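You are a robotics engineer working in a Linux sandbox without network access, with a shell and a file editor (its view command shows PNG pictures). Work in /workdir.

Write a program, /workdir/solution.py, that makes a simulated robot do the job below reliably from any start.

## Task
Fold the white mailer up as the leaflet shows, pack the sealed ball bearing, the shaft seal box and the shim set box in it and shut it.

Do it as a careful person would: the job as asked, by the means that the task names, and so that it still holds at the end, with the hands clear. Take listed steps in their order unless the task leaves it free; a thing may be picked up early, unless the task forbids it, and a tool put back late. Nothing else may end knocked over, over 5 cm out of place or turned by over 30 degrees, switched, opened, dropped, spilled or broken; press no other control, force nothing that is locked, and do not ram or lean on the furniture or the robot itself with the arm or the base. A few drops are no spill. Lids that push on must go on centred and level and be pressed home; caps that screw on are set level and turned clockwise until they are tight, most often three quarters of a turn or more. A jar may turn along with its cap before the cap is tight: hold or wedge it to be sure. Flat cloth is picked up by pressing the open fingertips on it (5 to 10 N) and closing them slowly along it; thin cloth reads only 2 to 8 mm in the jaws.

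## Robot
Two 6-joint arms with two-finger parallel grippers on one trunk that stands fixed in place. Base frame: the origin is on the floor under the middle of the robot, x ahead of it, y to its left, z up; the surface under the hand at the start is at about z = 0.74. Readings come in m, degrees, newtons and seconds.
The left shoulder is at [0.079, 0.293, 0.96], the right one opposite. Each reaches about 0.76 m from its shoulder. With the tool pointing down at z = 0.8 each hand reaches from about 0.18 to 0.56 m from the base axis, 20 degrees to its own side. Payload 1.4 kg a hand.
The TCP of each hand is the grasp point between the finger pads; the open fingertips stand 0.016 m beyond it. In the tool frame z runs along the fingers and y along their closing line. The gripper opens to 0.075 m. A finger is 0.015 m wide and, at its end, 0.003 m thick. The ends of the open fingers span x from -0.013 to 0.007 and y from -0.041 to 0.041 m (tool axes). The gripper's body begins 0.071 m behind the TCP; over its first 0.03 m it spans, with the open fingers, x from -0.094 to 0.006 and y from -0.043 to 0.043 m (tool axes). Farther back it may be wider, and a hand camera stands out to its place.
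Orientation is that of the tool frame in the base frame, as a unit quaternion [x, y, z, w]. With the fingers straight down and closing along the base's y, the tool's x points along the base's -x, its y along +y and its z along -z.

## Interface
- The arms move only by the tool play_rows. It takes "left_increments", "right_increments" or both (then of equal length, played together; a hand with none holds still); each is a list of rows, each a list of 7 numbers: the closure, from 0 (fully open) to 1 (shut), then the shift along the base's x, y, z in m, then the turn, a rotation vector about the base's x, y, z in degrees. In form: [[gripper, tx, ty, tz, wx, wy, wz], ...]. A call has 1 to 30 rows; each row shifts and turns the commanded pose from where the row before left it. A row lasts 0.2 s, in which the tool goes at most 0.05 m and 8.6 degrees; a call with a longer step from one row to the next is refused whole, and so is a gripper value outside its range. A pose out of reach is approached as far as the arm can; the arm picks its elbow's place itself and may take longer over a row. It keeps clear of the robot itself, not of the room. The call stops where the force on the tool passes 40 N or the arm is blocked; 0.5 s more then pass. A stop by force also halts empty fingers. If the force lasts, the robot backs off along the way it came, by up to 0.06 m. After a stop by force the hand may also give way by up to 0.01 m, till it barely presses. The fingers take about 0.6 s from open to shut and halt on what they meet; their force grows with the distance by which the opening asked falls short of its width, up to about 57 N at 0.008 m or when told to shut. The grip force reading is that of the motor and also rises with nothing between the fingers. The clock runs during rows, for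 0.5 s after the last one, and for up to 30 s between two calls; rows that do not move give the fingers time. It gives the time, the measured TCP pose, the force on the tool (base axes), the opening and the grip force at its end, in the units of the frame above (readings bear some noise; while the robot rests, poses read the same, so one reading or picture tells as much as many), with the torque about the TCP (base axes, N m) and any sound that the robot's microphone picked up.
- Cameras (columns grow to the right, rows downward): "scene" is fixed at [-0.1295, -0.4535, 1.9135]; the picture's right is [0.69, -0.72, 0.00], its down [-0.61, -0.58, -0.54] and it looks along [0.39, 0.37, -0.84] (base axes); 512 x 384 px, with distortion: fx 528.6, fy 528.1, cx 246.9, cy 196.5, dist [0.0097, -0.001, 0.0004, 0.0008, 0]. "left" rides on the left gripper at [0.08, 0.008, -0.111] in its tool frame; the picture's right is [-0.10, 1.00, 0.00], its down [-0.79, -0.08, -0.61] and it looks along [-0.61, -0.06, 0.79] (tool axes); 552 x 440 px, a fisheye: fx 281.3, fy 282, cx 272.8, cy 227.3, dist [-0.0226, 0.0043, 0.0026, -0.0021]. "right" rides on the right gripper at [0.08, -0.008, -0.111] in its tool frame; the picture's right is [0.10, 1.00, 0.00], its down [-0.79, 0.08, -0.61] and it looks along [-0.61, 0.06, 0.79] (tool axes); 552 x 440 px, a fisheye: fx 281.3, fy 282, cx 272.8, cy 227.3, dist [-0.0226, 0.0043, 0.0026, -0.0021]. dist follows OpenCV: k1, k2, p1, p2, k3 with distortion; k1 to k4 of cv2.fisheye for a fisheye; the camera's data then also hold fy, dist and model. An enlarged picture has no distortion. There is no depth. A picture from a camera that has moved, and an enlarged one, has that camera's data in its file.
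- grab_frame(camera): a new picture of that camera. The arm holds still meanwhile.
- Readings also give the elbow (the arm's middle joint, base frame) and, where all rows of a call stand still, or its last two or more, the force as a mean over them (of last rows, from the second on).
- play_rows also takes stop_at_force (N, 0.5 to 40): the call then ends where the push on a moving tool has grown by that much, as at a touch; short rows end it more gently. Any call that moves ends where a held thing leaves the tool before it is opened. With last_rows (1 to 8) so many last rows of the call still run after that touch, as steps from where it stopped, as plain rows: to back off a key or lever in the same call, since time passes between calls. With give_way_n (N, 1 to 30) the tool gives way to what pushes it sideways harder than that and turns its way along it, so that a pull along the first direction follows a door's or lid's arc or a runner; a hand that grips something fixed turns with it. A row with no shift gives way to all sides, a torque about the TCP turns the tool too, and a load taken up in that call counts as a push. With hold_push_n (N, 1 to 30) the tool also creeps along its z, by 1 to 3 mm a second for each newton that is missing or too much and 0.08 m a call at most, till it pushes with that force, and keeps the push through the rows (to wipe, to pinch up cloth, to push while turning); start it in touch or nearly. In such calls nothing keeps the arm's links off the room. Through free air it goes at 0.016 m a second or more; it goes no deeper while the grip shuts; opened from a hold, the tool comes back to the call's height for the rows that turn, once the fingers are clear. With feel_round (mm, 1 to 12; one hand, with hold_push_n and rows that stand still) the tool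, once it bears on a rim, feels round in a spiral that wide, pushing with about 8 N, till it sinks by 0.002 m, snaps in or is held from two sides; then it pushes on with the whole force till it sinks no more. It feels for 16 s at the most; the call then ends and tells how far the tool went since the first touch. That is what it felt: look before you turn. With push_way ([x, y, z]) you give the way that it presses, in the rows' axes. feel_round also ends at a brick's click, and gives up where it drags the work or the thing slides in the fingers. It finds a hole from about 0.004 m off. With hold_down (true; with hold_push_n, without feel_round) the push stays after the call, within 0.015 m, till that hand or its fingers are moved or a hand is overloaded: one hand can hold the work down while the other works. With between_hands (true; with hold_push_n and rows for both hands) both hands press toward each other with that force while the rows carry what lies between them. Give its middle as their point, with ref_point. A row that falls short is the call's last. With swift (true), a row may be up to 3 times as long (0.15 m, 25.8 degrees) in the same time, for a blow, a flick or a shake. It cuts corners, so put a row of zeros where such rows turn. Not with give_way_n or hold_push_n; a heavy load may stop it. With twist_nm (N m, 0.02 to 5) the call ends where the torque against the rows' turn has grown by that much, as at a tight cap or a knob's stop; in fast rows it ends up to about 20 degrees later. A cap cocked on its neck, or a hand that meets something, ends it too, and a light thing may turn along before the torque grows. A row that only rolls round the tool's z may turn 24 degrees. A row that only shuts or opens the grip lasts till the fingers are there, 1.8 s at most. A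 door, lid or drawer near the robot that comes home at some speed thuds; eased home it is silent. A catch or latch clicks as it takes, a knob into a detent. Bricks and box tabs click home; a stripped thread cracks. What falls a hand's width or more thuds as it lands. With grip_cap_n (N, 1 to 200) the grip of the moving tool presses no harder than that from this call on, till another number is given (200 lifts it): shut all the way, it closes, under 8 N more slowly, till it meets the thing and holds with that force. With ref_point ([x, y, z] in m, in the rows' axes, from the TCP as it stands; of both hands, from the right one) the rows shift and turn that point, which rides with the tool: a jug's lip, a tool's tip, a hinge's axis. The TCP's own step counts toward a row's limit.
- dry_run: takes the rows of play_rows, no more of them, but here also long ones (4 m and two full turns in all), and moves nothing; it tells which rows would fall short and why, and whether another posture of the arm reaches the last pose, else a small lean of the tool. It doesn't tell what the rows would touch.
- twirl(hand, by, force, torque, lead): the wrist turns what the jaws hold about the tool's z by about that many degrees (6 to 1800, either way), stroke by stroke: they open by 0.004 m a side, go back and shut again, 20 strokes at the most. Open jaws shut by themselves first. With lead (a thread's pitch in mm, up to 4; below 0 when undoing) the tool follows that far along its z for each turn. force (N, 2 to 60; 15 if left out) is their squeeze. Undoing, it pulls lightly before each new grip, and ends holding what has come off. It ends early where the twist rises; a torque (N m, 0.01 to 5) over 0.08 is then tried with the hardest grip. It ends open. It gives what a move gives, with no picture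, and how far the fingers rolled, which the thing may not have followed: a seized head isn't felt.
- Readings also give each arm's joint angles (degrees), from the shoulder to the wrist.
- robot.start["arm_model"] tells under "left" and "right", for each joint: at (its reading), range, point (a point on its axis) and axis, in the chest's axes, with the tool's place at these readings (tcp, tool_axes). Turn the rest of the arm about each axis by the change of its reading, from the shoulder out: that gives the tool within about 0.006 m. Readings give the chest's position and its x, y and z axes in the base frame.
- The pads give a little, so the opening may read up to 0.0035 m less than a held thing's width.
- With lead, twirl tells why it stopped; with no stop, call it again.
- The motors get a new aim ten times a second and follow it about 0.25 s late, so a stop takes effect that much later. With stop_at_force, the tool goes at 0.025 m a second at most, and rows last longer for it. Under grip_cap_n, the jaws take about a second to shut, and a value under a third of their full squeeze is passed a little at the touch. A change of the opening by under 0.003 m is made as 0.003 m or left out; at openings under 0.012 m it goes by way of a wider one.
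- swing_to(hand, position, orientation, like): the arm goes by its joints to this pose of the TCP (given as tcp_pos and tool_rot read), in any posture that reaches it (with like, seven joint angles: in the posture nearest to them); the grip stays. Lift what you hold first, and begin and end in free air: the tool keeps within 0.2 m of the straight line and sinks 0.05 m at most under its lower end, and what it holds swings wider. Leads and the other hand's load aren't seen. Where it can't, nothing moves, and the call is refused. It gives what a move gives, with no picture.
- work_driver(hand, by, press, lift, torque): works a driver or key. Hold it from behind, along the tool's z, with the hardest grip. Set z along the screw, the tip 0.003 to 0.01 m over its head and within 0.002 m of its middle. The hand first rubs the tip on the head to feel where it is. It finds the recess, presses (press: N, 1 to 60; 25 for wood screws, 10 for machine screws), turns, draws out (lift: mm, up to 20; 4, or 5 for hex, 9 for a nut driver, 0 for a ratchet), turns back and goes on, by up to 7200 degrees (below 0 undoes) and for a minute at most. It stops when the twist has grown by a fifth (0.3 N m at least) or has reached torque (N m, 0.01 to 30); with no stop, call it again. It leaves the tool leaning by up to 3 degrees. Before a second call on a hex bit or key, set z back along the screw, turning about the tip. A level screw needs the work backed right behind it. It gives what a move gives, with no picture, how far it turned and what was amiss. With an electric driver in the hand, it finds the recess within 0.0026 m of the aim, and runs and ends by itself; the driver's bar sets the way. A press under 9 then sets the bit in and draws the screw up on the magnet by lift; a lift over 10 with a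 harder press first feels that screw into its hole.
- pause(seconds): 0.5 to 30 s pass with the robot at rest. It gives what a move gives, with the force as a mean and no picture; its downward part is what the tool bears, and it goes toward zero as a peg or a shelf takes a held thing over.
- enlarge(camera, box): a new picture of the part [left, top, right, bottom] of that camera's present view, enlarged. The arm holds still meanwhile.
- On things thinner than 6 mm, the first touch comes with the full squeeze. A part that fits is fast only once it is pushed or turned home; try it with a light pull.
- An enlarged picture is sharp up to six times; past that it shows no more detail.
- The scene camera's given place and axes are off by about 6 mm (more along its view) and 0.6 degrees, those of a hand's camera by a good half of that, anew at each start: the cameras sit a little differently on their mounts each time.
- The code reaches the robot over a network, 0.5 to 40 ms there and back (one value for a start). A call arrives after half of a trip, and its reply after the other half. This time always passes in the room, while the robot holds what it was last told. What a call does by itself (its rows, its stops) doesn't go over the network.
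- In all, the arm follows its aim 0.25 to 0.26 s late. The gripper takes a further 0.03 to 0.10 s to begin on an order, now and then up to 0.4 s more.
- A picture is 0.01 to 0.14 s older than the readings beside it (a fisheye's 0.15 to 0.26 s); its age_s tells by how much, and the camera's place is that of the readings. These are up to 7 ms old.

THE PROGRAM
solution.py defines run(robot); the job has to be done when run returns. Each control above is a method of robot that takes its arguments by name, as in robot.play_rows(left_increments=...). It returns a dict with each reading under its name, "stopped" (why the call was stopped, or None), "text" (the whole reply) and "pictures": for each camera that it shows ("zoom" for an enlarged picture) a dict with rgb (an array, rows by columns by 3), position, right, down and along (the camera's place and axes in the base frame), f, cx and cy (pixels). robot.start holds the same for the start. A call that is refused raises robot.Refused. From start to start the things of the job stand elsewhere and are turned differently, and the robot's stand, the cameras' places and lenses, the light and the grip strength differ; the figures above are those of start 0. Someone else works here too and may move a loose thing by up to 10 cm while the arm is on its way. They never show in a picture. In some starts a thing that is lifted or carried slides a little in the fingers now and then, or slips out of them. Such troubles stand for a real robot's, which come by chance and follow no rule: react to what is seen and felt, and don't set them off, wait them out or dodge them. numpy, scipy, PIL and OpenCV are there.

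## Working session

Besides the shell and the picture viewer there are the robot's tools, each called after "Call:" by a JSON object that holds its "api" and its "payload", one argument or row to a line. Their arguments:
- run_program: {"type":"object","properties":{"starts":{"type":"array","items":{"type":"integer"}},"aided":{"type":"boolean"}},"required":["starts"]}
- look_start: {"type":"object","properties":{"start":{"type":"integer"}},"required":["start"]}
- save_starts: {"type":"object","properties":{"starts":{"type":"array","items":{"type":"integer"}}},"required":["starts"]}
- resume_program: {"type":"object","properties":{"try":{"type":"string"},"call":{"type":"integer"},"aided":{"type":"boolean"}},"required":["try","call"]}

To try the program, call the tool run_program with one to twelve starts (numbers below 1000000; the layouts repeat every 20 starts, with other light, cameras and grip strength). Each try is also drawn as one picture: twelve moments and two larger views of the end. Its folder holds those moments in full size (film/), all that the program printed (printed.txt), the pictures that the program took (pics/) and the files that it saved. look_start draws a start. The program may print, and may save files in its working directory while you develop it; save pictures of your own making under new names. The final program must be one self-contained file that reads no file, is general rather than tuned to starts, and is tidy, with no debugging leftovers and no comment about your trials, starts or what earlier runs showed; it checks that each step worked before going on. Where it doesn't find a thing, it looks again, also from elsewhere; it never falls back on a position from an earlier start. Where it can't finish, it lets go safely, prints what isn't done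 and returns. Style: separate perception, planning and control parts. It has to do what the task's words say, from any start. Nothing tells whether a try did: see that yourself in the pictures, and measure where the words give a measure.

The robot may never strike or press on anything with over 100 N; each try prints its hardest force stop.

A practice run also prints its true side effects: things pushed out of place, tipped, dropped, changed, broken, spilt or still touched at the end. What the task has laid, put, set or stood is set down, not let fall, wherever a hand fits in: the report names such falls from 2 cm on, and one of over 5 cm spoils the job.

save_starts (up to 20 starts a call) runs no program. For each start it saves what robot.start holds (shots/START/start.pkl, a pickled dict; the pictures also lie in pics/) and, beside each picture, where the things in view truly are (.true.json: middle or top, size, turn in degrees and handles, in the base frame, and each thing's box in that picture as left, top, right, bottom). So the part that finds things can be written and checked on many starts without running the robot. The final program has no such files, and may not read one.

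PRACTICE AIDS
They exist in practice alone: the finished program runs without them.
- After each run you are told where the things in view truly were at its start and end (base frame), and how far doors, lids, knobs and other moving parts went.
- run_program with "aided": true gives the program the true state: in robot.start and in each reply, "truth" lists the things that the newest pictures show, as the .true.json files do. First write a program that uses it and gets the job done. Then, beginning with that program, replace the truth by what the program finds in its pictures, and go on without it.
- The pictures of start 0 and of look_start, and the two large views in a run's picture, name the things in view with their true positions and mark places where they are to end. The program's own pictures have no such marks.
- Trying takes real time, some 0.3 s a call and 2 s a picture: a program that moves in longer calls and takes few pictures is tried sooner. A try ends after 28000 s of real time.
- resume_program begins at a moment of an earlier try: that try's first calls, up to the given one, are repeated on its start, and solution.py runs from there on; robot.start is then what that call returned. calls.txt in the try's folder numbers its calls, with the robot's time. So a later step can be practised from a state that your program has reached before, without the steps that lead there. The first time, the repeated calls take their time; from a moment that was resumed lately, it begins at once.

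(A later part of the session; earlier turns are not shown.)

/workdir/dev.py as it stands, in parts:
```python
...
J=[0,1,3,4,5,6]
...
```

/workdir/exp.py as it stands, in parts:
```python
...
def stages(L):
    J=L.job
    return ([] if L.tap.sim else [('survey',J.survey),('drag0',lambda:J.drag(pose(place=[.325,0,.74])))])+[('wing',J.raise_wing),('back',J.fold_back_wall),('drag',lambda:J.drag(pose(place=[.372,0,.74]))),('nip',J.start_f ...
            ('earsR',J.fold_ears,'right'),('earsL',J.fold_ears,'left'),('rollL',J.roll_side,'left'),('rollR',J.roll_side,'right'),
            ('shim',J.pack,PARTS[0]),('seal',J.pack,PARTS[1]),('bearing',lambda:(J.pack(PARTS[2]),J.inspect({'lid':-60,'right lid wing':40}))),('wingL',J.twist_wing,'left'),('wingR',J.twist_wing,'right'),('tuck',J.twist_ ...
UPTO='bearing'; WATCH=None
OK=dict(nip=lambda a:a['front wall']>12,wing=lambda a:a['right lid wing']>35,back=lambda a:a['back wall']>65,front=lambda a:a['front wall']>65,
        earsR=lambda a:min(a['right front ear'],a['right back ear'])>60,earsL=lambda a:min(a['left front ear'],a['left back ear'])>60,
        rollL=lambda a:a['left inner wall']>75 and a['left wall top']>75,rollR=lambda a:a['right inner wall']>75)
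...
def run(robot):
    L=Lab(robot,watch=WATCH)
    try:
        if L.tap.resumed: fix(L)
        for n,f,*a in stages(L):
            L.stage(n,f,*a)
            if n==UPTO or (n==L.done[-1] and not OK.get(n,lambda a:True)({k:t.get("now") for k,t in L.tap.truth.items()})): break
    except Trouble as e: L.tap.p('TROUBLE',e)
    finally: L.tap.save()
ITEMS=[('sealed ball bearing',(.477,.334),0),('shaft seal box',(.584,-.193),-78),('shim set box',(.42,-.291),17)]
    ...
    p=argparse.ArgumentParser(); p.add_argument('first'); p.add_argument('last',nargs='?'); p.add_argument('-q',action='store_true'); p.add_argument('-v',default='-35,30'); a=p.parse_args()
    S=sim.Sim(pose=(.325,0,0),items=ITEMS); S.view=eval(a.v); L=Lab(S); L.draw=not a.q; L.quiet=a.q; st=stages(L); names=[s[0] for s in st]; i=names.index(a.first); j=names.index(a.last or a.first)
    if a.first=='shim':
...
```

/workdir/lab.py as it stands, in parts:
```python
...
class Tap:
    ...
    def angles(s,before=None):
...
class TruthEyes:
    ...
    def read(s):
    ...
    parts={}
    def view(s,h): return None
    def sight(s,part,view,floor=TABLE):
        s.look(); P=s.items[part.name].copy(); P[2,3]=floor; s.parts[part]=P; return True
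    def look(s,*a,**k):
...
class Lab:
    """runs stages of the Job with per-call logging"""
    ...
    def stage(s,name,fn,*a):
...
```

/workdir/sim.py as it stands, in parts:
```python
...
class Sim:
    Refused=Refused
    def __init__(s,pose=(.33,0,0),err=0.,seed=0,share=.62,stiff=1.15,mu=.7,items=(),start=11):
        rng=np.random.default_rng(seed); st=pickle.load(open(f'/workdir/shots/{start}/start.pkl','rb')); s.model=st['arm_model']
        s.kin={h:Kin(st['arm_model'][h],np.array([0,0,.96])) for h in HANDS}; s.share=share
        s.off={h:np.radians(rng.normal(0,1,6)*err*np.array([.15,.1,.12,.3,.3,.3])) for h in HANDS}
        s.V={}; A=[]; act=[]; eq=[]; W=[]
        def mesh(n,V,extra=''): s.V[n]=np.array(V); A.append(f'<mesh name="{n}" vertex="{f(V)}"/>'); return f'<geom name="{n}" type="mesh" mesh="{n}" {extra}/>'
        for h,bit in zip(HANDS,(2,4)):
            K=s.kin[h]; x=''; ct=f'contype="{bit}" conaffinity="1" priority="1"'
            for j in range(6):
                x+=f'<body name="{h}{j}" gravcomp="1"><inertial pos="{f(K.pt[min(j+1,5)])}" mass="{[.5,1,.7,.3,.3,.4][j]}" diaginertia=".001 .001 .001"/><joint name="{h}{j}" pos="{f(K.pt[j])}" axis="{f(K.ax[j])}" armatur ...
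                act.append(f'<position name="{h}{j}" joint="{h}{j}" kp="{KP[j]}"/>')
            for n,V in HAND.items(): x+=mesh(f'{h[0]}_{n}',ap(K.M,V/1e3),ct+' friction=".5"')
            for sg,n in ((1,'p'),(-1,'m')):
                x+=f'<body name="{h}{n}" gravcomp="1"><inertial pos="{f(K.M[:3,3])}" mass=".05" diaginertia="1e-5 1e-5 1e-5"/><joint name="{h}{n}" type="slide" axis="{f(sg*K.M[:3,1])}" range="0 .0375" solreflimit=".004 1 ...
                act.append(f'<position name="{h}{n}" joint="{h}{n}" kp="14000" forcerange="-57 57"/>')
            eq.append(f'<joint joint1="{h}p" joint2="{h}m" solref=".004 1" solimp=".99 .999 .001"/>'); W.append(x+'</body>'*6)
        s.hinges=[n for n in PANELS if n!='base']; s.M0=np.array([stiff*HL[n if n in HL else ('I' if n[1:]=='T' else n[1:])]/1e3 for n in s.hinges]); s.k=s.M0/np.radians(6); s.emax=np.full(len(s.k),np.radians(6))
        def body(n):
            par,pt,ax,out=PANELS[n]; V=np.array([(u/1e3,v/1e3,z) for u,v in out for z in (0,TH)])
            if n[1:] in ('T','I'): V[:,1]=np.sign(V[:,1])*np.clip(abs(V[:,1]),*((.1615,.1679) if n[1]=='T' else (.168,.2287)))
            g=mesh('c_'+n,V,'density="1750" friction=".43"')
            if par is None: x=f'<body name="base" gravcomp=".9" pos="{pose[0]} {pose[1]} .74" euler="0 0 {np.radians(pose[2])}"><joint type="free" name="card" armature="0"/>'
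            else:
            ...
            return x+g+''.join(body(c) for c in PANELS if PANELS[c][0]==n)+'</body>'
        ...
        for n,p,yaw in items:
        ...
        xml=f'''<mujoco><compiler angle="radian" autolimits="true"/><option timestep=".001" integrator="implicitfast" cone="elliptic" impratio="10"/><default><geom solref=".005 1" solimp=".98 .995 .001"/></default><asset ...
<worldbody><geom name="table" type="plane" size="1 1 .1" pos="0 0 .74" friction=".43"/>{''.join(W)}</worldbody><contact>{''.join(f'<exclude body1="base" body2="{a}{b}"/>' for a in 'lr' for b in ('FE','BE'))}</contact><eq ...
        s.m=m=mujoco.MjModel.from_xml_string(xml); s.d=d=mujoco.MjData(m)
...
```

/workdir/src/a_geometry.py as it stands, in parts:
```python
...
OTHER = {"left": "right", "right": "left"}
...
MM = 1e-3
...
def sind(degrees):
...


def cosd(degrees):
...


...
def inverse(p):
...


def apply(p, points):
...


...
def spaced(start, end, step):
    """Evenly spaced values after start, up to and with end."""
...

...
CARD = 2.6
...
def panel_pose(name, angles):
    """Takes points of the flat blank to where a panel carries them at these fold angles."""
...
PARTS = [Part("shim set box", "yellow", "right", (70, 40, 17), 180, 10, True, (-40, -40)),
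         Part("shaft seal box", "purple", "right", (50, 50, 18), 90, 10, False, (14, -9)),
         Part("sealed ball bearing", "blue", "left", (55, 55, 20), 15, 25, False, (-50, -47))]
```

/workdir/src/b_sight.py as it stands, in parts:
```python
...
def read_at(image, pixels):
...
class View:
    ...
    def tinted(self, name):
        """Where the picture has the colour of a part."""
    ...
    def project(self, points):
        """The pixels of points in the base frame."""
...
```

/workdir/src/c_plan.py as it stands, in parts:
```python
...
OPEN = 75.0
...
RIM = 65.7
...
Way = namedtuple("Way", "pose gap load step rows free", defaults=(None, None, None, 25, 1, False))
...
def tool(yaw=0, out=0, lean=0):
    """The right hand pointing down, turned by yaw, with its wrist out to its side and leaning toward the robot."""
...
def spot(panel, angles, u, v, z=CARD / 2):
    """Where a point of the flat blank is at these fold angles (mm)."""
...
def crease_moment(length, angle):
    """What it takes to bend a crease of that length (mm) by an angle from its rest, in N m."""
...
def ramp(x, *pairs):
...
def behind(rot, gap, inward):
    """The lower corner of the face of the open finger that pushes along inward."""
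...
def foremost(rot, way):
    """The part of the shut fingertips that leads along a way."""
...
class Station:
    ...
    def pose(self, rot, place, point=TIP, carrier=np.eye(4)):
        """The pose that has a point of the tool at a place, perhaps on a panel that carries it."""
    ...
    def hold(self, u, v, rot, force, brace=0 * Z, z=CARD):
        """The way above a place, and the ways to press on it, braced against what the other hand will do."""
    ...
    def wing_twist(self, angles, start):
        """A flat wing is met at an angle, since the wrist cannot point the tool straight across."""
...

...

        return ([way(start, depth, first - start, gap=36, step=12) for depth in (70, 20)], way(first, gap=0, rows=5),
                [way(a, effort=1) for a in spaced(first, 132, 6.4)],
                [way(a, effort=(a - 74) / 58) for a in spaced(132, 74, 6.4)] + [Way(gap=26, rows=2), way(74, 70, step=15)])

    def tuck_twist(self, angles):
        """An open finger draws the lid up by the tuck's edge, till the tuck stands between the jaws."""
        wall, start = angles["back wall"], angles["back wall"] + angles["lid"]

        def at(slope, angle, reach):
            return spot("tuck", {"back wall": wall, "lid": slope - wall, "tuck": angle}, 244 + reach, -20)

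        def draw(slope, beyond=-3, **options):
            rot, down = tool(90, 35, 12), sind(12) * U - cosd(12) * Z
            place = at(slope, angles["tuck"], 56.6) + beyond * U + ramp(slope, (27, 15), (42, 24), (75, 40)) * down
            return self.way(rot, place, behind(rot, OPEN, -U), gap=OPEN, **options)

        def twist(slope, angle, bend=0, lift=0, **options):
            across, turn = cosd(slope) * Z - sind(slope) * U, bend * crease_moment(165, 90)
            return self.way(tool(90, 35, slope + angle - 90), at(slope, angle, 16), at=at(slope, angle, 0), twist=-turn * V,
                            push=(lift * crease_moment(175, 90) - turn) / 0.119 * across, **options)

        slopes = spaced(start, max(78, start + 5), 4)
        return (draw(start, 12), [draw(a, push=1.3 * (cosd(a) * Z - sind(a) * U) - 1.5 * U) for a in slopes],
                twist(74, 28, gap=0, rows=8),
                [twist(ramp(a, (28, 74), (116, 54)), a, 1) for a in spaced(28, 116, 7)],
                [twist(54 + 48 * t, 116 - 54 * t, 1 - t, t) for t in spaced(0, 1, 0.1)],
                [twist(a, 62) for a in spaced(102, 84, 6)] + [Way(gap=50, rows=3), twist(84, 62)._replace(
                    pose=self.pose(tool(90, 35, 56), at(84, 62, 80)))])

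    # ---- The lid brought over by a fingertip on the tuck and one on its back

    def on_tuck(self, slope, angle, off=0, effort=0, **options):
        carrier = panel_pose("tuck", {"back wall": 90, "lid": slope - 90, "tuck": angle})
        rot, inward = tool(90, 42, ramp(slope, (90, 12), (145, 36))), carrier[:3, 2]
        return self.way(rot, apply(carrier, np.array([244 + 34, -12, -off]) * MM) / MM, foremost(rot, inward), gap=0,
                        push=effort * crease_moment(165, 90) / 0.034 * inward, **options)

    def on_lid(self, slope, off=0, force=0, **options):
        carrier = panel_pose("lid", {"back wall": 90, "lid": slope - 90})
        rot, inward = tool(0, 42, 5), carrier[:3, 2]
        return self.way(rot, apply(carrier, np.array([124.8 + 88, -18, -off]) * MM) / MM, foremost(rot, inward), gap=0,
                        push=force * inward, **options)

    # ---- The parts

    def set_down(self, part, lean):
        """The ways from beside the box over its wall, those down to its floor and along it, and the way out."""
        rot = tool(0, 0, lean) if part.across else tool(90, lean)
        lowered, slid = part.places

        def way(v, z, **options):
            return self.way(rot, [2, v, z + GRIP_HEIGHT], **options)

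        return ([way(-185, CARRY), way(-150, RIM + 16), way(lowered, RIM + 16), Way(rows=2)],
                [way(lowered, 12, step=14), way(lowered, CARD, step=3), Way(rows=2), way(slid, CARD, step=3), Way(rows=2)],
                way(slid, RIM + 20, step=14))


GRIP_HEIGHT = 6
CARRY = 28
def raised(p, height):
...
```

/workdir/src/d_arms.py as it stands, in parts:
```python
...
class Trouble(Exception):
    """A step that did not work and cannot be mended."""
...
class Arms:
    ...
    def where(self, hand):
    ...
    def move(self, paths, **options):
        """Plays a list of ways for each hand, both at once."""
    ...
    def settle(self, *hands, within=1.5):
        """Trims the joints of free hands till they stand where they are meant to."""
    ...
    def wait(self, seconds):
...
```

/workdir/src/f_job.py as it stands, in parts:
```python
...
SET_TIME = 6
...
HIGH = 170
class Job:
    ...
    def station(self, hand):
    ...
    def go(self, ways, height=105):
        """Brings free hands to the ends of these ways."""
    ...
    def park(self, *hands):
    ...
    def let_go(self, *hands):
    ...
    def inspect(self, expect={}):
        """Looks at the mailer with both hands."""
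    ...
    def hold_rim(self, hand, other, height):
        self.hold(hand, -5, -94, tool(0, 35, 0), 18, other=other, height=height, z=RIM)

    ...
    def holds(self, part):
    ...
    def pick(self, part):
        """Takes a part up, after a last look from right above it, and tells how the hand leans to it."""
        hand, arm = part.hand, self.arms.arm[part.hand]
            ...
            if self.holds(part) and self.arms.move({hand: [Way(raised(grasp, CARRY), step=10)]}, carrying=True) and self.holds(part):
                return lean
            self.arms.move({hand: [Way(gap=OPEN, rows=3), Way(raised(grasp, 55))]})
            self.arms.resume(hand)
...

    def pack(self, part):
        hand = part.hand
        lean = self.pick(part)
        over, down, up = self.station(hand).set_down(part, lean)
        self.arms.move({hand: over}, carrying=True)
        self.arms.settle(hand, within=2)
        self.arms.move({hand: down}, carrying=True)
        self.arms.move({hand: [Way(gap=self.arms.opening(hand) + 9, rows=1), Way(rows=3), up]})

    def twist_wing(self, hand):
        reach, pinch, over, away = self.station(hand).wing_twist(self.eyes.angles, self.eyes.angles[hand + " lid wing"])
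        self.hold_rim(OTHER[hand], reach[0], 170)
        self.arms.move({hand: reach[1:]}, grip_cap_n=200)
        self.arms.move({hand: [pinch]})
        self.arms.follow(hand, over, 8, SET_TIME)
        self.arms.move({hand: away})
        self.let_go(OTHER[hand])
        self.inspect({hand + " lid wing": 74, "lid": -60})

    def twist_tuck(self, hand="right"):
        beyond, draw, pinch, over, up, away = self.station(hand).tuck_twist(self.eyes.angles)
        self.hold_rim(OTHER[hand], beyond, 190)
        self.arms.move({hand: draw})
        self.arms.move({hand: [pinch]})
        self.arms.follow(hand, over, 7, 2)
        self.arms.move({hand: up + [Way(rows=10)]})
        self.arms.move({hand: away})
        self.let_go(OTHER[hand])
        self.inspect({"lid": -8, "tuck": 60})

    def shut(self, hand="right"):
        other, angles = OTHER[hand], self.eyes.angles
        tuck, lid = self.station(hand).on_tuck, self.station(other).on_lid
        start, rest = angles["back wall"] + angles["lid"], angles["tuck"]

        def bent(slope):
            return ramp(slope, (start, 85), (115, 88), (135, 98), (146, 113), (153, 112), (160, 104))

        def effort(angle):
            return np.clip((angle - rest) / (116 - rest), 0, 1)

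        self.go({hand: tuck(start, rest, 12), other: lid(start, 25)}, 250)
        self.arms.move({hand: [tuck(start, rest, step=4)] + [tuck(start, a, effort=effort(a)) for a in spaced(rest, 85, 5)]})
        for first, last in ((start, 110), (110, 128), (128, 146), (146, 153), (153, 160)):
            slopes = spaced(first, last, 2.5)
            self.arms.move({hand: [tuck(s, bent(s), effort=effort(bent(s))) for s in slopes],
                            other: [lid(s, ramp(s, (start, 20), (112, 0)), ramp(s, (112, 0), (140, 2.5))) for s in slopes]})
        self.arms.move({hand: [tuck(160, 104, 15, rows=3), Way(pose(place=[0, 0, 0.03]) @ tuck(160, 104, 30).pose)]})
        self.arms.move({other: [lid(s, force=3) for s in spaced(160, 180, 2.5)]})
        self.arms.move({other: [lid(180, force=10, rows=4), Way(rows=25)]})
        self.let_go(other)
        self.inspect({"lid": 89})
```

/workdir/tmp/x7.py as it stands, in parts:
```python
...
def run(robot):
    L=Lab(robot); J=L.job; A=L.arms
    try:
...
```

View /workdir/tmp/a.png

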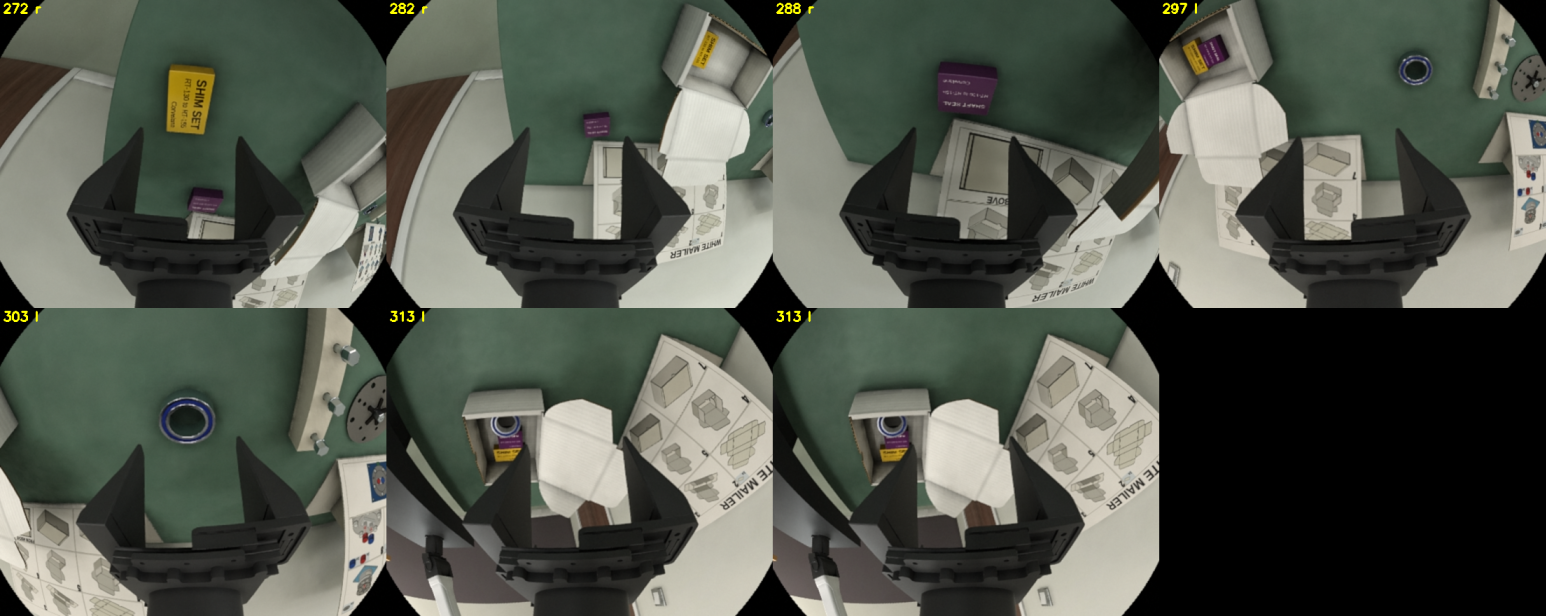

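```bash
cd /workdir && python3 - <<'E'
p='src/a_geometry.py'; s=open(p).read()
s=s.replace("(14, -9))","(14, -14))").replace("(-50, -47))","(-49, -53))")
open(p,'w').write(s)
p='src/c_plan.py'; s=open(p).read()
s=s.replace('''    def set_down(self, part, lean):
        """The ways from beside the box over its wall, those down to its floor and along it, and the way out."""
        rot = tool(0, 0, lean) if part.across else tool(90, lean)
        lowered, slid = part.places

        def way(v, z, **options):
            return self.way(rot, [2, v, z + GRIP_HEIGHT], **options)

        return ([way(-185, CARRY), way(-150, RIM + 16), way(lowered, RIM + 16), Way(rows=2)],''','''    def set_down(self, part, grasp, lean):
        """The ways past the lid and over the box's wall, those down to its floor and along it, and the way out."""
        rot = tool(0, 0, lean) if part.across else tool(90, lean)
        taken = self.flip @ inverse(self.frame) @ grasp @ self.flip
        lowered, slid = part.places

        def way(v, z, u=2, rot=rot, **options):
            return self.way(rot, [u, v, z + GRIP_HEIGHT], **options)

        return ([way(-215, CARRY, -10, taken[:3, :3]), way(-205, CARRY, -10), way(-155, RIM + 16), way(lowered, RIM + 16), Way(rows=2)],''')
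s=s.replace("[way(a, effort=1) for a in spaced(first, 132, 6.4)]","[way(a, effort=1) for a in spaced(first, 138, 6.4)]").replace("[way(a, effort=(a - 74) / 58) for a in spaced(132, 74, 6.4)] + [Way(gap=26, rows=2), way(74, 70, step=15)]","[way(a, effort=(a - 80) / 58) for a in spaced(138, 80, 6.4)] + [Way(gap=26, rows=2), way(80, 70, step=15)]")
open(p,'w').write(s)
p='src/e_eyes.py'; s=open(p).read()
s+='''
    def in_box(self, part):
        """Whether the last look showed the colour of a part inside the mailer."""
        u, v = np.meshgrid(np.arange(-56, 57, 2), np.arange(-86, 87, 2))
        points = apply(self.frame, np.stack([u, v, np.full(u.shape, CARD + part.size[2])], -1) * MM)
        return sum(read_at(view.tinted(part.colour), view.project(points)).sum() for view in self.last.views) > 25
'''
open(p,'w').write(s)
p='src/f_job.py'; s=open(p).read()
s=s.replace("                return lean\n","                return grasp, lean\n").replace("and tells how the hand leans to it","and tells the grasp and its lean")
i=s.index('    def pack('); j=s.index('    def twist_tuck(')
s=s[:i]+'''    def pack(self, part):
        """Sets a part down in the box. One that slips out on the way is looked for and taken again."""
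        hand = part.hand
        for _ in range(4):
            over, down, up = self.station(hand).set_down(part, *self.pick(part))
            if self.arms.move({hand: over}, carrying=True) and self.holds(part):
                self.arms.settle(hand, within=2)
                self.arms.move({hand: down}, carrying=True)
                self.arms.move({hand: [Way(gap=part.size[1] + 8), Way(rows=3), up]})
            self.inspect()
            if self.eyes.in_box(part):
                return
        raise Trouble(f"the {part.name} could not be packed")

    def twist_wing(self, hand):
        reach, pinch, over, away = self.station(hand).wing_twist(self.eyes.angles, self.eyes.angles[hand + " lid wing"])
        self.park(OTHER[hand])
        self.go({hand: reach[0]}, HIGH)
        self.arms.move({hand: reach[1:]}, grip_cap_n=200)
        self.arms.move({hand: [pinch]})
        self.arms.move({hand: over})
        self.arms.wait(SET_TIME)
        self.arms.move({hand: away})
        self.inspect({hand + " lid wing": 78, "lid": -60})

'''+s[j:]
open(p,'w').write(s)
p='lab.py'; s=open(p).read()
s=s.replace("    def view(s,h): return None\n","    def view(s,h): return None\n    def in_box(s,p): return True\n")
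open(p,'w').write(s)
p='exp.py'; s=open(p).read()
s=s.replace("UPTO='bearing'; WATCH=None","UPTO='wingR'; WATCH=dict(wingL='other',wingR='other')").replace("('bearing',lambda:(J.pack(PARTS[2]),J.inspect({'lid':-60,'right lid wing':40})))","('bearing',J.pack,PARTS[2])")
s=s.replace("L=Lab(robot,watch=WATCH)","L=Lab(robot)").replace("            L.stage(n,f,*a)\n            if n==UPTO","            L.watch=WATCH.get(n); L.stage(n,f,*a)\n            if n==UPTO")
open(p,'w').write(s)
E
time python3 exp.py shim bearing -q | cut -c1-220 | grep -v REACH; python3 exp.py wingL wingR | cut -c1-250
```

```text
-- shim
== shim done: call 13 t=32 BW=89 FW=89 LBE=90 LFE=90 LIW=90 LOW=90 LWT=90 L=-63 RBE=90 RFE=90 RIW=90 RLW=42 ROW=90 RWT=90 box=375,0,0,y0,t0 set=3,-42,11
-- seal
== seal done: call 31 t=74 BW=89 FW=89 LBE=90 LFE=90 LIW=90 LOW=90 LWT=90 L=-64 RBE=90 RFE=90 RIW=90 RLW=42 ROW=90 RWT=90 box=375,0,0,y0,t0 seal=1,-12,12 set=3,-57,11
-- bearing
== bearing done: call 46 t=110 BW=89 FW=89 LBE=90 LFE=90 LIW=90 LOW=90 LWT=90 L=-63 RBE=90 RFE=90 RIW=90 RLW=42 ROW=90 RWT=90 box=375,0,0,y0,t0 ball=0,51,13 seal=1,-12,12 set=3,-57,11
-- wingL
[47] park r(-46,-240,220) e(-1,-0,-0) w75  b|i_sealed ball bearing:2 b|i_shim set box:1
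[48] go l(103,157,79) e(-1,0,-1) w36  b|i_sealed ball bearing:2 b|i_shim set box:1
[51] 251 l(118,106,87) e(-1,-1,-1) w36 box=375,-0,0,y0,t0 b|i_sealed ball bearing:2 b|i_shim set box:1
[53] 252 l(114,105,96) e(0,-1,-1) w-0 LLW=20 L=-65 box=375,-1,0,y0,t0 ball=2,48,13 seal=2,-12,12 set=1,-57,11 b|i_sealed ball bearing:3 b|i_shim set box:1 lW|lp:74 lW|lm:64
[55] 253 l(110,70,100) e(-1,-2,-3) w2 LLW=135 L=-63 box=372,-16,3,y3,t1 ball=15,48,16 seal=8,-9,14 set=6,-59,12 lW|lp:83 lW|lm:81 b|i_sealed ball bearing:4 b|i_shim set box:2 b|i_shaft seal box:1 i_shaft seal box|i_shim set box:1 i_sealed ball bearin
[58] 255 l(71,99,145) e(-1,0,-1) w26 LLW=77 L=-65 box=360,9,0,y0,t0 ball=11,62,13 seal=10,6,12 set=11,-52,11 lW|lp:74 L|lm:127 lW|lm:200 b|i_shim set box:1 b|i_sealed ball bearing:7 b|i_shaft seal box:1
[59] inspect l(70,171,199) e(-0,1,-1) w75 r(70,-170,198) e(-0,0,-2) w75 L=-63 b|i_sealed ball bearing:2 b|i_shim set box:1
== wingL done: call 59 t=136 BW=89 FW=90 LBE=90 LFE=90 LIW=90 LLW=77 LOW=90 LWT=90 L=-63 RBE=90 RFE=90 RIW=90 RLW=42 ROW=90 RWT=90 box=360,9,0,y0,t0 ball=11,62,13 seal=10,6,12 set=11,-52,11
-- wingR
[60] park l(-31,231,220) e(-1,0,-0) w75 seal=9,6,12 b|i_sealed ball bearing:2 b|i_shim set box:1
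[61] go r(81,-139,124) e(-1,0,-2) w36 set=10,-52,11 b|i_sealed ball bearing:2 b|i_shim set box:1
[66] 251 r(111,-102,100) e(-1,-0,-2) w36 ball=11,61,13 b|i_sealed ball bearing:2 b|i_shim set box:1
[68] 252 r(113,-101,101) e(1,0,-2) w2 LLW=75 box=360,8,0,y0,t0 ball=12,62,13 seal=10,6,12 set=11,-48,11 b|i_sealed ball bearing:2 b|i_shim set box:1 rW|rp:56 rW|rm:56
[70] 253 r(111,-72,98) e(-1,1,-4) w2 L=-65 RLW=137 box=359,17,0,y-2,t0 ball=15,48,13 seal=12,-12,12 set=12,-62,11 rW|rp:68 rW|rm:68 b|i_sealed ball bearing:6 b|i_shaft seal box:1 b|i_shim set box:1 i_shaft seal box|i_shim set box:1 REACH {'right': (0
[73] 255 r(72,-99,144) e(-1,-0,-1) w26 RLW=78 box=353,5,0,y-1,t0 ball=17,45,13 seal=13,-16,12 set=10,-67,11 rW|rp:58 rW|rm:57 b|i_sealed ball bearing:2 b|i_shim set box:1
[74] inspect l(70,170,199) e(-0,-0,-1) w75 r(69,-170,199) e(-1,-0,-1) w75  b|i_sealed ball bearing:2 b|i_shim set box:1
== wingR done: call 74 t=162 BW=88 FW=90 LBE=90 LFE=90 LIW=90 LLW=74 LOW=90 LWT=90 L=-64 RBE=90 RFE=90 RIW=90 RLW=78 ROW=90 RWT=90 box=353,5,0,y-1,t0 ball=17,45,13 seal=13,-16,12 set=10,-67,11
real	0m14.191s
user	0m12.585s
sys	0m0.210s
```

View /workdir/tmp/a.png

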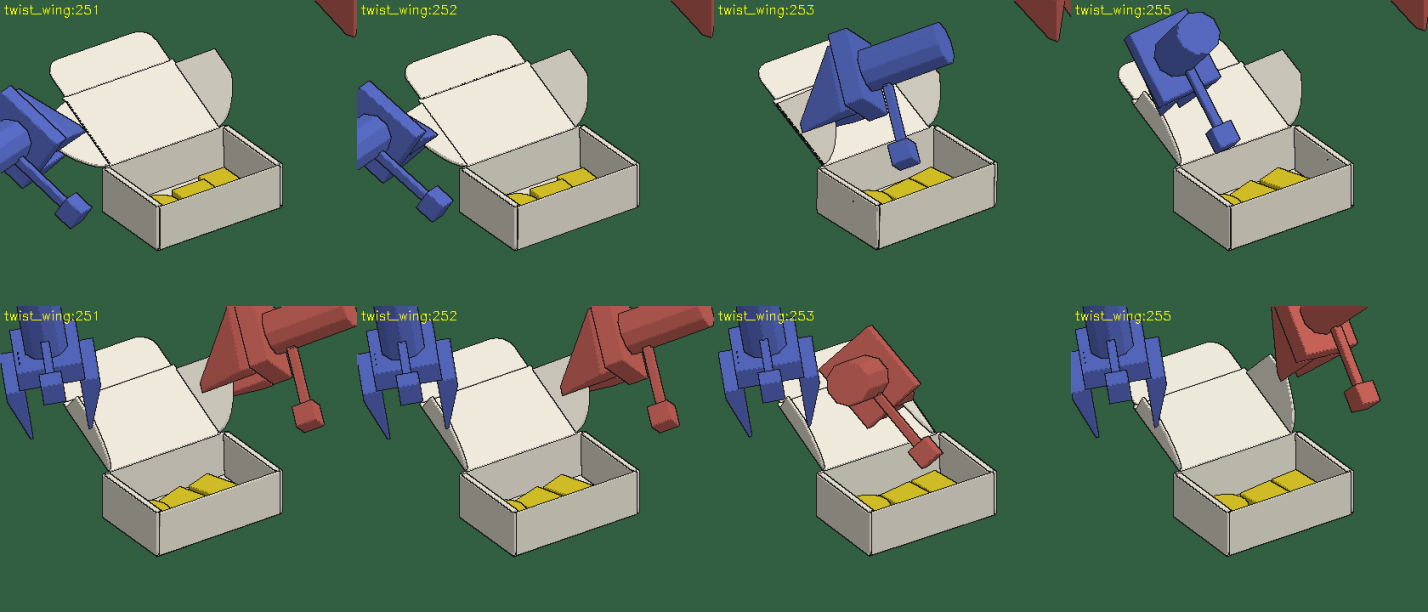

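Call:
{"api": "resume_program", "payload": {
  "try": "047_start11",
  "call": 265,
  "aided": true
}}

```text
start 11: the program ran to its end; ended at 678 s after 87 calls; force stops 0; side effects: none; picture: runs/049_start11/film.png
truly, at the start (base frame, m): white mailer middle [0.331, -0.001, 0.741], turned -90.0 degrees; sealed ball bearing middle [0.477, 0.334, 0.75], turned -121.0 degrees; white mailer inside top [0.335, -0.001, 0.743], turned -90.0 degrees; shaft seal box middle [0.584, -0.193, 0.749], turned -78.0 degrees; shim set box middle [0.42, -0.291, 0.748], turned 17.0 degrees; white mailer right outer wall middle [0.331, -0.131, 0.741], turned to 0.0 degrees (shut 90.0, open 0.0); white mailer right wall top middle [0.331, -0.166, 0.741], turned to 0.0 degrees (shut 90.0, open 0.0); white mailer right front ear middle [0.239, -0.123, 0.741], turned to -0.0 degrees (shut 90.0, open 0.0); white mailer right inner wall middle [0.331, -0.2, 0.741], turned to 0.0 degrees (shut 90.0, open 0.0); white mailer right back ear middle [0.423, -0.123, 0.741], turned to 0.0 degrees (shut 90.0, open 0.0); white mailer left front ear middle [0.24, 0.122, 0.741], turned to -0.0 degrees (shut 90.0, open 0.0); white mailer front wall middle [0.238, -0.001, 0.741], turned to 0.0 degrees (shut 90.0, open 0.0); white mailer left outer wall middle [0.331, 0.129, 0.741], turned to 0.0 degrees (shut 90.0, open 0.0); white mailer left wall top middle [0.331, 0.164, 0.741], turned to 0.0 degrees (shut 90.0, open 0.0); white mailer back wall middle [0.424, -0.001, 0.741], turned to -0.0 degrees (shut 90.0, open 0.0); white mailer left inner wall middle [0.332, 0.198, 0.741], turned to 0.0 degrees (shut 90.0, open 0.0)
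truly, at the end (base frame, m): white mailer middle [0.368, 0.0, 0.741], turned -91.0 degrees; sealed ball bearing middle [0.367, 0.049, 0.753], turned 149.0 degrees; white mailer inside top [0.372, 0.0, 0.743], turned -91.0 degrees; shaft seal box middle [0.367, -0.005, 0.752], turned -1.0 degrees; shim set box middle [0.364, -0.05, 0.751], turned -1.0 degrees; white mailer right lid wing middle [0.473, -0.093, 0.851], turned to 79.2 degrees (shut 90.0, open 0.0); white mailer left lid wing middle [0.477, 0.089, 0.851], turned to 80.5 degrees (shut 90.0, open 0.0); white mailer right wall top middle [0.365, -0.095, 0.805], turned to 88.6 degrees (shut 90.0, open 0.0); white mailer left wall top middle [0.37, 0.096, 0.805], turned to 90.0 degrees (shut 90.0, open 0.0); white mailer right back ear middle [0.4, -0.095, 0.772], turned to 89.5 degrees (shut 90.0, open 0.0); white mailer right outer wall middle [0.365, -0.098, 0.773], turned to 89.6 degrees (shut 90.0, open 0.0); white mailer lid middle [0.484, -0.002, 0.83], turned to -64.0 degrees (shut 90.0, open 0.0); white mailer left back ear middle [0.404, 0.095, 0.772], turned to 89.5 degrees (shut 90.0, open 0.0); white mailer right inner wall middle [0.366, -0.091, 0.774], turned to 90.7 degrees (shut 90.0, open 0.0); white mailer left outer wall middle [0.37, 0.099, 0.773], turned to 89.6 degrees (shut 90.0, open 0.0); white mailer left inner wall middle [0.37, 0.092, 0.773], turned to 89.3 degrees (shut 90.0, open 0.0)
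truly, parts that move: white mailer right outer wall turns from 90 (shut) to 0 (open) degrees: 0 at the start, 0 to 89.6 on the way, 89.6 at the end; white mailer right wall top turns from 90 (shut) to 0 (open) degrees: 0 at the start, 0 to 88.6 on the way, 88.6 at the end; white mailer right front ear turns from 90 (shut) to 0 (open) degrees: -0 at the start, -0 to 89.5 on the way, 89.5 at the end; white mailer right inner wall turns from 90 (shut) to 0 (open) degrees: 0 at the start, 0 to 90.7 on the way, 90.7 at the end; white mailer right back ear turns from 90 (shut) to 0 (open) degrees: 0 at the start, 0 to 89.5 on the way, 89.5 at the end; white mailer left front ear turns from 90 (shut) to 0 (open) degrees: -0 at the start, -0 to 89.5 on the way, 89.5 at the end; white mailer front wall turns from 90 (shut) to 0 (open) degrees: 0 at the start, 0 to 89.4 on the way, 89.4 at the end; white mailer left outer wall turns from 90 (shut) to 0 (open) degrees: 0 at the start, 0 to 89.6 on the way, 89.6 at the end
```

```bash
cd /workdir && grep -v "SIGHT\|go r\|go l" runs/049_start11/log.txt | sed 's/BW=89 FW=89 LBE=90 LFE=90 LIW=89//' | cut -c1-200 | tail -42
```

```text
[273] 224 r(50,-290,7) e(0,1,1) w75  
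[274] 226 r(50,-290,7) e(0,1,1) w39  
[275] 227 r(52,-290,33) e(3,1,-1) w39  
[276] 238 r(1,-41,88) e(-1,-1,1) w39 set=-0,-43,89 
[277] 240 r(0,-40,11) e(-2,-0,3) w39 set=-0,-43,12 
[278] 241 r(4,-39,93) e(2,1,1) w48 set=-0,-43,11 
  LOOK[281] True m309 sp1.2 at 373,2,y-1 off -8,2,y0.9  0.2s
== shim done: call 282 t=528  LOW=90 LWT=90 L=-63 RBE=90 RFE=90 RIW=91 RLW=40 ROW=90 RWT=89 box=381,0,0,y-2,t0 set=-0,-43,11
-- seal
[283] 199 l(50,249,188) e(-1,1,-2) w75 r(62,-250,189) e(0,1,-1) w75  
[290] 224 r(207,-186,7) e(-0,-1,1) w75  
[291] 226 r(208,-186,8) e(1,-1,2) w49  
[292] 227 r(208,-186,33) e(1,-1,-1) w49  
[294] 238 r(2,14,87) e(-0,0,-0) w49 seal=0,15,89 
[295] 240 r(4,-6,12) e(2,8,4) w49 seal=0,-6,12 set=-0,-51,11 
[296] 241 r(4,-8,92) e(2,6,-0) w58 seal=0,-5,12 
  LOOK[299] True m301 sp1.2 at 375,2,y-1 off -6,1,y0.8  0.2s
== seal done: call 300 t=569  LOW=90 LWT=90 L=-63 RBE=90 RFE=90 RIW=91 RLW=40 ROW=90 RWT=89 box=381,0,0,y-2,t0 seal=0,-5,12 set=-0,-51,11
-- bearing
[301] 199 l(48,250,187) e(-2,1,-3) w75 r(61,-251,189) e(0,-1,-1) w75  
[309] 224 l(85,336,6) e(2,0,-0) w75  
[310] 226 l(84,335,5) e(1,-0,-1) w54  
[311] 227 l(80,335,28) e(-2,-1,-6) w54  
[313] 238 l(-3,49,81) e(-5,-0,-7) w54 ball=-4,46,85 
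[317] 240 l(2,51,11) e(-0,-2,2) w54 ball=-1,48,13 seal=0,-6,12 
[318] 241 l(5,52,94) e(4,-1,2) w63  
  LOOK[321] True m298 sp1.3 at 374,3,y-1 off -7,3,y1.0  0.2s
== bearing done: call 322 t=612  LOW=90 LWT=90 L=-63 RBE=90 RFE=90 RIW=91 RLW=40 ROW=90 RWT=89 box=381,0,0,y-2,t0 ball=-1,48,13 seal=0,-6,12 set=-0,-51,11
-- wingL
[326] 251 l(118,106,87) e(-0,-1,0) w37  
[328] 252 l(115,105,96) e(1,-0,-2) w2 LLW=20 L=-65 box=383,1,0,y-2,t0 ball=-2,48,13 set=-1,-51,11 
[330] 253 l(115,65,103) e(3,-7,0) w2 LLW=137 L=-63 box=385,-1,0,y-2,t0 ball=-1,48,13 seal=-1,-6,12 set=-2,-51,11 
[333] 255 l(73,99,148) e(1,-0,2) w26 LLW=81 L=-66 box=377,10,0,y-1,t0 ball=0,48,13 seal=0,-6,12 
  LOOK[336] True m325 sp1.4 at 371,14,y-1 off -6,4,y0.5 L=-66/-66 LLW=81/81 1.2s
== wingL done: call 337 t=646  LLW=81 LOW=90 LWT=90 L=-66 RBE=90 RFE=90 RIW=91 RLW=40 ROW=90 RWT=89 box=377,10,0,y-1,t0 ball=0,48,13 seal=0,-6,12 set=-2,-51,11
-- wingR
[341] 251 r(113,-103,98) e(-1,-1,-2) w36  
[343] 252 r(115,-103,100) e(1,-1,-1) w2  
[345] 253 r(121,-65,103) e(5,9,5) w2 L=-64 RLW=135 box=383,14,0,y1,t0 ball=-2,47,13 seal=-1,-6,12 set=-3,-51,11  REACH {'right': (0.01, [46, 77, 27, 87, 153, 52])}
[348] 255 r(80,-98,149) e(4,1,4) w26 RLW=79 box=368,0,0,y-1,t0 ball=-2,49,13 seal=-1,-5,12 set=-3,-50,11 
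  LOOK[351] True m346 sp1.2 at 361,3,y-1 off -7,3,y0.3 L=-63/-64 RLW=79/79 1.1s
== wingR done: call 352 t=678  LLW=80 LOW=90 LWT=90 L=-64 RBE=90 RFE=90 RIW=91 RLW=79 ROW=90 RWT=89 box=368,0,0,y-1,t0 ball=-2,49,13 seal=-1,-5,12 set=-3,-50,11
```

```bash
cd /workdir
python3 - <<'E'
p='src/c_plan.py'; s=open(p).read()
s=s.replace("[way(lowered, 12, step=14), way(lowered, CARD, step=3), Way(rows=2), way(slid, CARD, step=3), Way(rows=2)]",
 "[way(lowered, 14, step=14), way(lowered, 7, step=3), way(slid, 7, step=3), way(slid, CARD + 1, step=2), Way(rows=2)]")
i=s.index('    def tuck_twist('); j=s.index('    # ---- The parts')
s=s[:i]+'''    def tuck_twist(self, angles):
        """An open finger draws the lid up by the tuck's edge, till the tuck stands between the jaws."""
        wall, start = angles["back wall"], angles["back wall"] + angles["lid"]

        def at(slope, angle, reach):
            return spot("tuck", {"back wall": wall, "lid": slope - wall, "tuck": angle}, 244 + reach, -20)

        def draw(slope, beyond=-3, **options):
            rot, down = tool(90, 35, 8), sind(8) * U - cosd(8) * Z
            place = at(slope, angles["tuck"], 56.6) + beyond * U + ramp(slope, (27, 12), (42, 22), (75, 38)) * down
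            return self.way(rot, place, behind(rot, OPEN, -U), gap=OPEN, **options)

        def twist(slope, angle, bend=0, lift=0, reach=18, **options):
            across, turn = cosd(slope) * Z - sind(slope) * U, bend * crease_moment(165, 90)
            return self.way(tool(90, 35, slope + angle - 90), at(slope, angle, reach), at=at(slope, angle, 0), twist=-turn * V,
                            push=(lift * crease_moment(175, 90) - turn) / 0.119 * across, **options)

        slopes = spaced(start, max(78, start + 5), 4)
        return (draw(start, 12), [draw(a, push=1.3 * (cosd(a) * Z - sind(a) * U) - 1.5 * U) for a in slopes],
                twist(74, 24, gap=0, rows=8),
                [twist(ramp(a, (24, 74), (116, 54)), a, 1) for a in spaced(24, 116, 7)],
                [twist(54 + 52 * t, 116 - 54 * t, 1 - t, t) for t in spaced(0, 1, 0.1)],
                [twist(a, 62) for a in spaced(106, 82, 6)] + [Way(gap=40, rows=3), twist(82, 62, reach=80)])

    # ---- The lid brought over by a fingertip on the tuck and one on its back

    def on_tuck(self, slope, angle, off=0, effort=0, **options):
        carrier = panel_pose("tuck", {"back wall": 90, "lid": slope - 90, "tuck": angle})
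        rot, inward = tool(90, 42, ramp(slope, (90, 12), (145, 36))), carrier[:3, 2]
        return self.way(rot, apply(carrier, np.array([244 + 34, -12, -off]) * MM) / MM, foremost(rot, inward), gap=0,
                        push=effort * crease_moment(165, 90) / 0.034 * inward, **options)

    def on_lid(self, slope, off=0, force=0, reach=52, **options):
        carrier = panel_pose("lid", {"back wall": 90, "lid": slope - 90})
        rot, inward = tool(90, 42, -4), carrier[:3, 2]
        return self.way(rot, apply(carrier, np.array([124.8 + reach, -18, -off]) * MM) / MM, foremost(rot, inward), gap=0,
                        push=force * inward, **options)

'''+s[j:]
open(p,'w').write(s)
p='src/f_job.py'; s=open(p).read()
s=s.replace("self.hold(hand, -5, -94, tool(0, 35, 0), 18, other=other, height=height, z=RIM)","self.hold(hand, -30, -82, tool(0, 55), 14, other=other, height=height, z=RIM - 2)")
i=s.index('    def twist_tuck(')
s=s[:i]+'''    def twist_tuck(self, hand="right"):
        beyond, draw, pinch, over, up, away = self.station(hand).tuck_twist(self.eyes.angles)
        self.hold_rim(OTHER[hand], beyond, HIGH)
        self.arms.move({hand: draw})
        self.arms.move({hand: [pinch]}, grip_cap_n=200)
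        self.arms.move({hand: over + [Way(rows=5)]})
        self.arms.move({hand: up + [Way(rows=10)]})
        self.arms.move({hand: away})
        self.let_go(OTHER[hand])
        self.inspect({"lid": -10, "tuck": 60})

    def shut(self, hand="right"):
        other, angles = OTHER[hand], self.eyes.angles
        tuck, lid = self.station(hand).on_tuck, self.station(other).on_lid
        start, rest = angles["back wall"] + angles["lid"], angles["tuck"]

        def bent(slope):
            return ramp(slope, (start, 85), (120, 88), (135, 102), (146, 120), (155, 120), (162, 108))

        def effort(angle):
            return np.clip((angle - rest) / (105 - rest), 0, 1)

        self.go({hand: tuck(start, rest, 12)}, 250)
        self.arms.move({hand: [tuck(start, rest, step=4)] + [tuck(start, a, effort=effort(a)) for a in spaced(rest, 85, 5)]})
        lead = np.zeros(3)
        for first, last in ((start, 108), (108, 120), (120, 135), (135, 146), (146, 150), (150, 156), (156, 162)):
            slopes = spaced(first, last, 2.5)
            ways = [tuck(s, bent(s), effort=effort(bent(s))) for s in slopes]
            paths = {hand: [way._replace(pose=pose(place=lead) @ way.pose) for way in ways]}
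            if first == 120:
                self.go({other: lid(120, 10)}, 150)
            if first >= 120:
                paths[other] = [lid(s, ramp(s, (120, 6), (126, 0)), ramp(s, (124, 0), (140, 4.5))) for s in slopes]
            self.arms.move(paths)
            lead += 0.7 * apply(ways[-1].pose - self.arms.where(hand), np.array(TIP) * MM)
        self.arms.move({hand: [tuck(162, 104, 15, rows=3), Way(raised(tuck(162, 104, 30).pose, 30))]})
        self.arms.move({other: [lid(s, force=7) for s in spaced(162, 180, 2.5)]})
        self.arms.move({other: [lid(180, force=14, rows=4), Way(rows=25)]})
        self.let_go(other)
        self.inspect({"lid": 89})
'''
open(p,'w').write(s)
p='sim.py'; s=open(p).read()
s=s.replace('''for a in 'lr' for b in ('FE','BE'))}</contact>''','''for a in 'lr' for b in ('FE','BE'))}{''.join(f'<exclude body1="{x}" body2="{y}"/>' for a in 'lr' for x in (a+'O',a+'T',a+'I') for y in (a+'FE',a+'BE','F','B','base')) if erected else ''}</contact>''').replace("items=(),start=11)","items=(),start=11,erected=False)")
open(p,'w').write(s)
p='exp.py'; s=open(p).read()
s=s.replace("items=ITEMS);","items=ITEMS,erected=a.first in 'shim seal bearing wingL wingR tuck shut'.split());")
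open(p,'w').write(s)
E
python3 exp.py shim wingR -q | cut -c1-220 | grep -v REACH | tail -1; python3 exp.py tuck shut -v=80,20 | sed 's/b|i_[a-z ]*:[0-9]*//g' | cut -c1-250
```

```text
== wingR done: call 64 t=160 BW=88 FW=90 LBE=90 LFE=90 LIW=90 LLW=74 LOW=90 LWT=90 L=-65 RBE=90 RFE=90 RIW=90 RLW=77 ROW=90 RWT=90 box=354,5,0,y-1,t0 ball=17,47,13 seal=12,-14,12 set=9,-62,11
-- tuck
[65] go l(-31,81,77) e(-1,0,-1) w-0 r(199,-15,121) e(-1,-0,-2) w75 ball=16,47,13  
[69] hold l(-23,80,65) e(7,-0,-1) w-0 BW=85 L=-67 box=359,6,0,y-1,t0 seal=11,-14,12 set=8,-62,11   lT|lp:17
[71] 261 r(44,-15,190) e(-21,-0,-7) w75 box=361,10,0,y0,t0 ball=16,48,13 set=8,-61,11 lT|lp:17   
[73] 262 r(92,-20,195) e(-1,0,-2) w-0 box=354,15,0,y2,t0 ball=17,48,12 seal=12,-13,12 lT|lp:18  
[75] 263 r(117,-25,156) e(1,-5,-8) w-0 LLW=77 box=326,25,0,y6,t0 ball=21,47,13 seal=14,-14,12 set=8,-62,11 lT|lp:20   
[77] 264 r(8,-18,174) e(-5,2,-8) w-0 BW=83 box=320,28,0,y4,t0 ball=28,46,13 seal=19,-15,12 set=11,-63,11 lT|lp:22   lW|lm:2
[79] 265 r(15,-21,229) e(-0,-1,-1) w40 box=319,30,0,y4,t0 ball=30,45,13 seal=20,-16,12 set=11,-64,11 lT|lp:19    lW|lm:3
[80] let_go l(-31,79,83) e(-1,-1,2) w-0  lT|lp:12  
[81] inspect l(70,170,200) e(-0,0,0) w75 r(70,-172,199) e(-0,-2,-1) w75 L=-65  
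== tuck done: call 81 t=194 BW=84 FW=90 LBE=90 LFE=90 LIW=90 LLW=77 LOW=90 LWT=90 L=-65 RBE=90 RFE=90 RIW=90 RLW=76 ROW=90 RWT=90 box=319,30,0,y4,t0 ball=30,45,13 seal=20,-16,12 set=11,-64,11
-- shut
[82] go r(215,-15,97) e(0,1,-0) w-0 L=-72   REACH {'right': (0.003, [28, 54, 27, 69, 57, -61])}
[84] 281 r(139,-9,116) e(-31,2,-21) w-0 L=-68 seal=19,-16,12  
[87] 291 r(-17,-26,148) e(-9,-18,-27) w-0 L=-66 set=10,-64,11  
[89] 291 r(-29,-13,151) e(-3,-19,-24) w-0 BW=85 box=318,30,0,y4,t0 ball=31,45,13 seal=20,-16,12 set=11,-64,11 
[90] go l(47,14,117) e(-1,0,-2) w-0   
[93] 291 r(-30,-6,139) e(12,-15,-7) w-0 l(9,21,95) e(-20,8,-11) w-0 ball=30,45,13  
[95] 291 r(-28,3,126) e(25,-6,15) w-0 l(-5,27,84) e(-27,13,-15) w-0   
[97] 291 r(-42,-2,102) e(25,-4,17) w-0 l(-5,27,81) e(-25,14,-14) w-0 L=-64  
[99] 291 r(-48,-4,86) e(26,-2,18) w-0 l(-6,28,73) e(-24,15,-17) w-0    WARN {'plank right'}
[101] 291 r(-59,-8,67) e(25,-4,15) w-0 l(-5,28,69) e(-20,14,-16) w-0    WARN {'plank right'}
[103] 293 r(-90,-8,100) e(-0,-0,-1) w-0    WARN {'plank right'}
[105] 294 l(-9,35,48) e(-16,22,-22) w-0 BW=87   WARN {'plank right'}
[107] 295 l(-18,52,31) e(-25,39,-39) w-0    WARN {'plank right'}
[108] let_go l(11,19,81) e(4,5,-4) w-0    WARN {'plank right'}
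[109] inspect l(70,170,201) e(-0,0,1) w75 r(70,-171,199) e(-0,-1,-1) w75    WARN {'plank right'}
== shut done: call 109 t=239 BW=88 FW=90 LBE=90 LFE=90 LIW=90 LLW=77 LOW=90 LWT=90 L=-63 RBE=90 RFE=90 RIW=90 RLW=76 ROW=90 RWT=90 box=318,30,0,y4,t0 ball=30,45,13 seal=20,-16,12 set=11,-64,11
```

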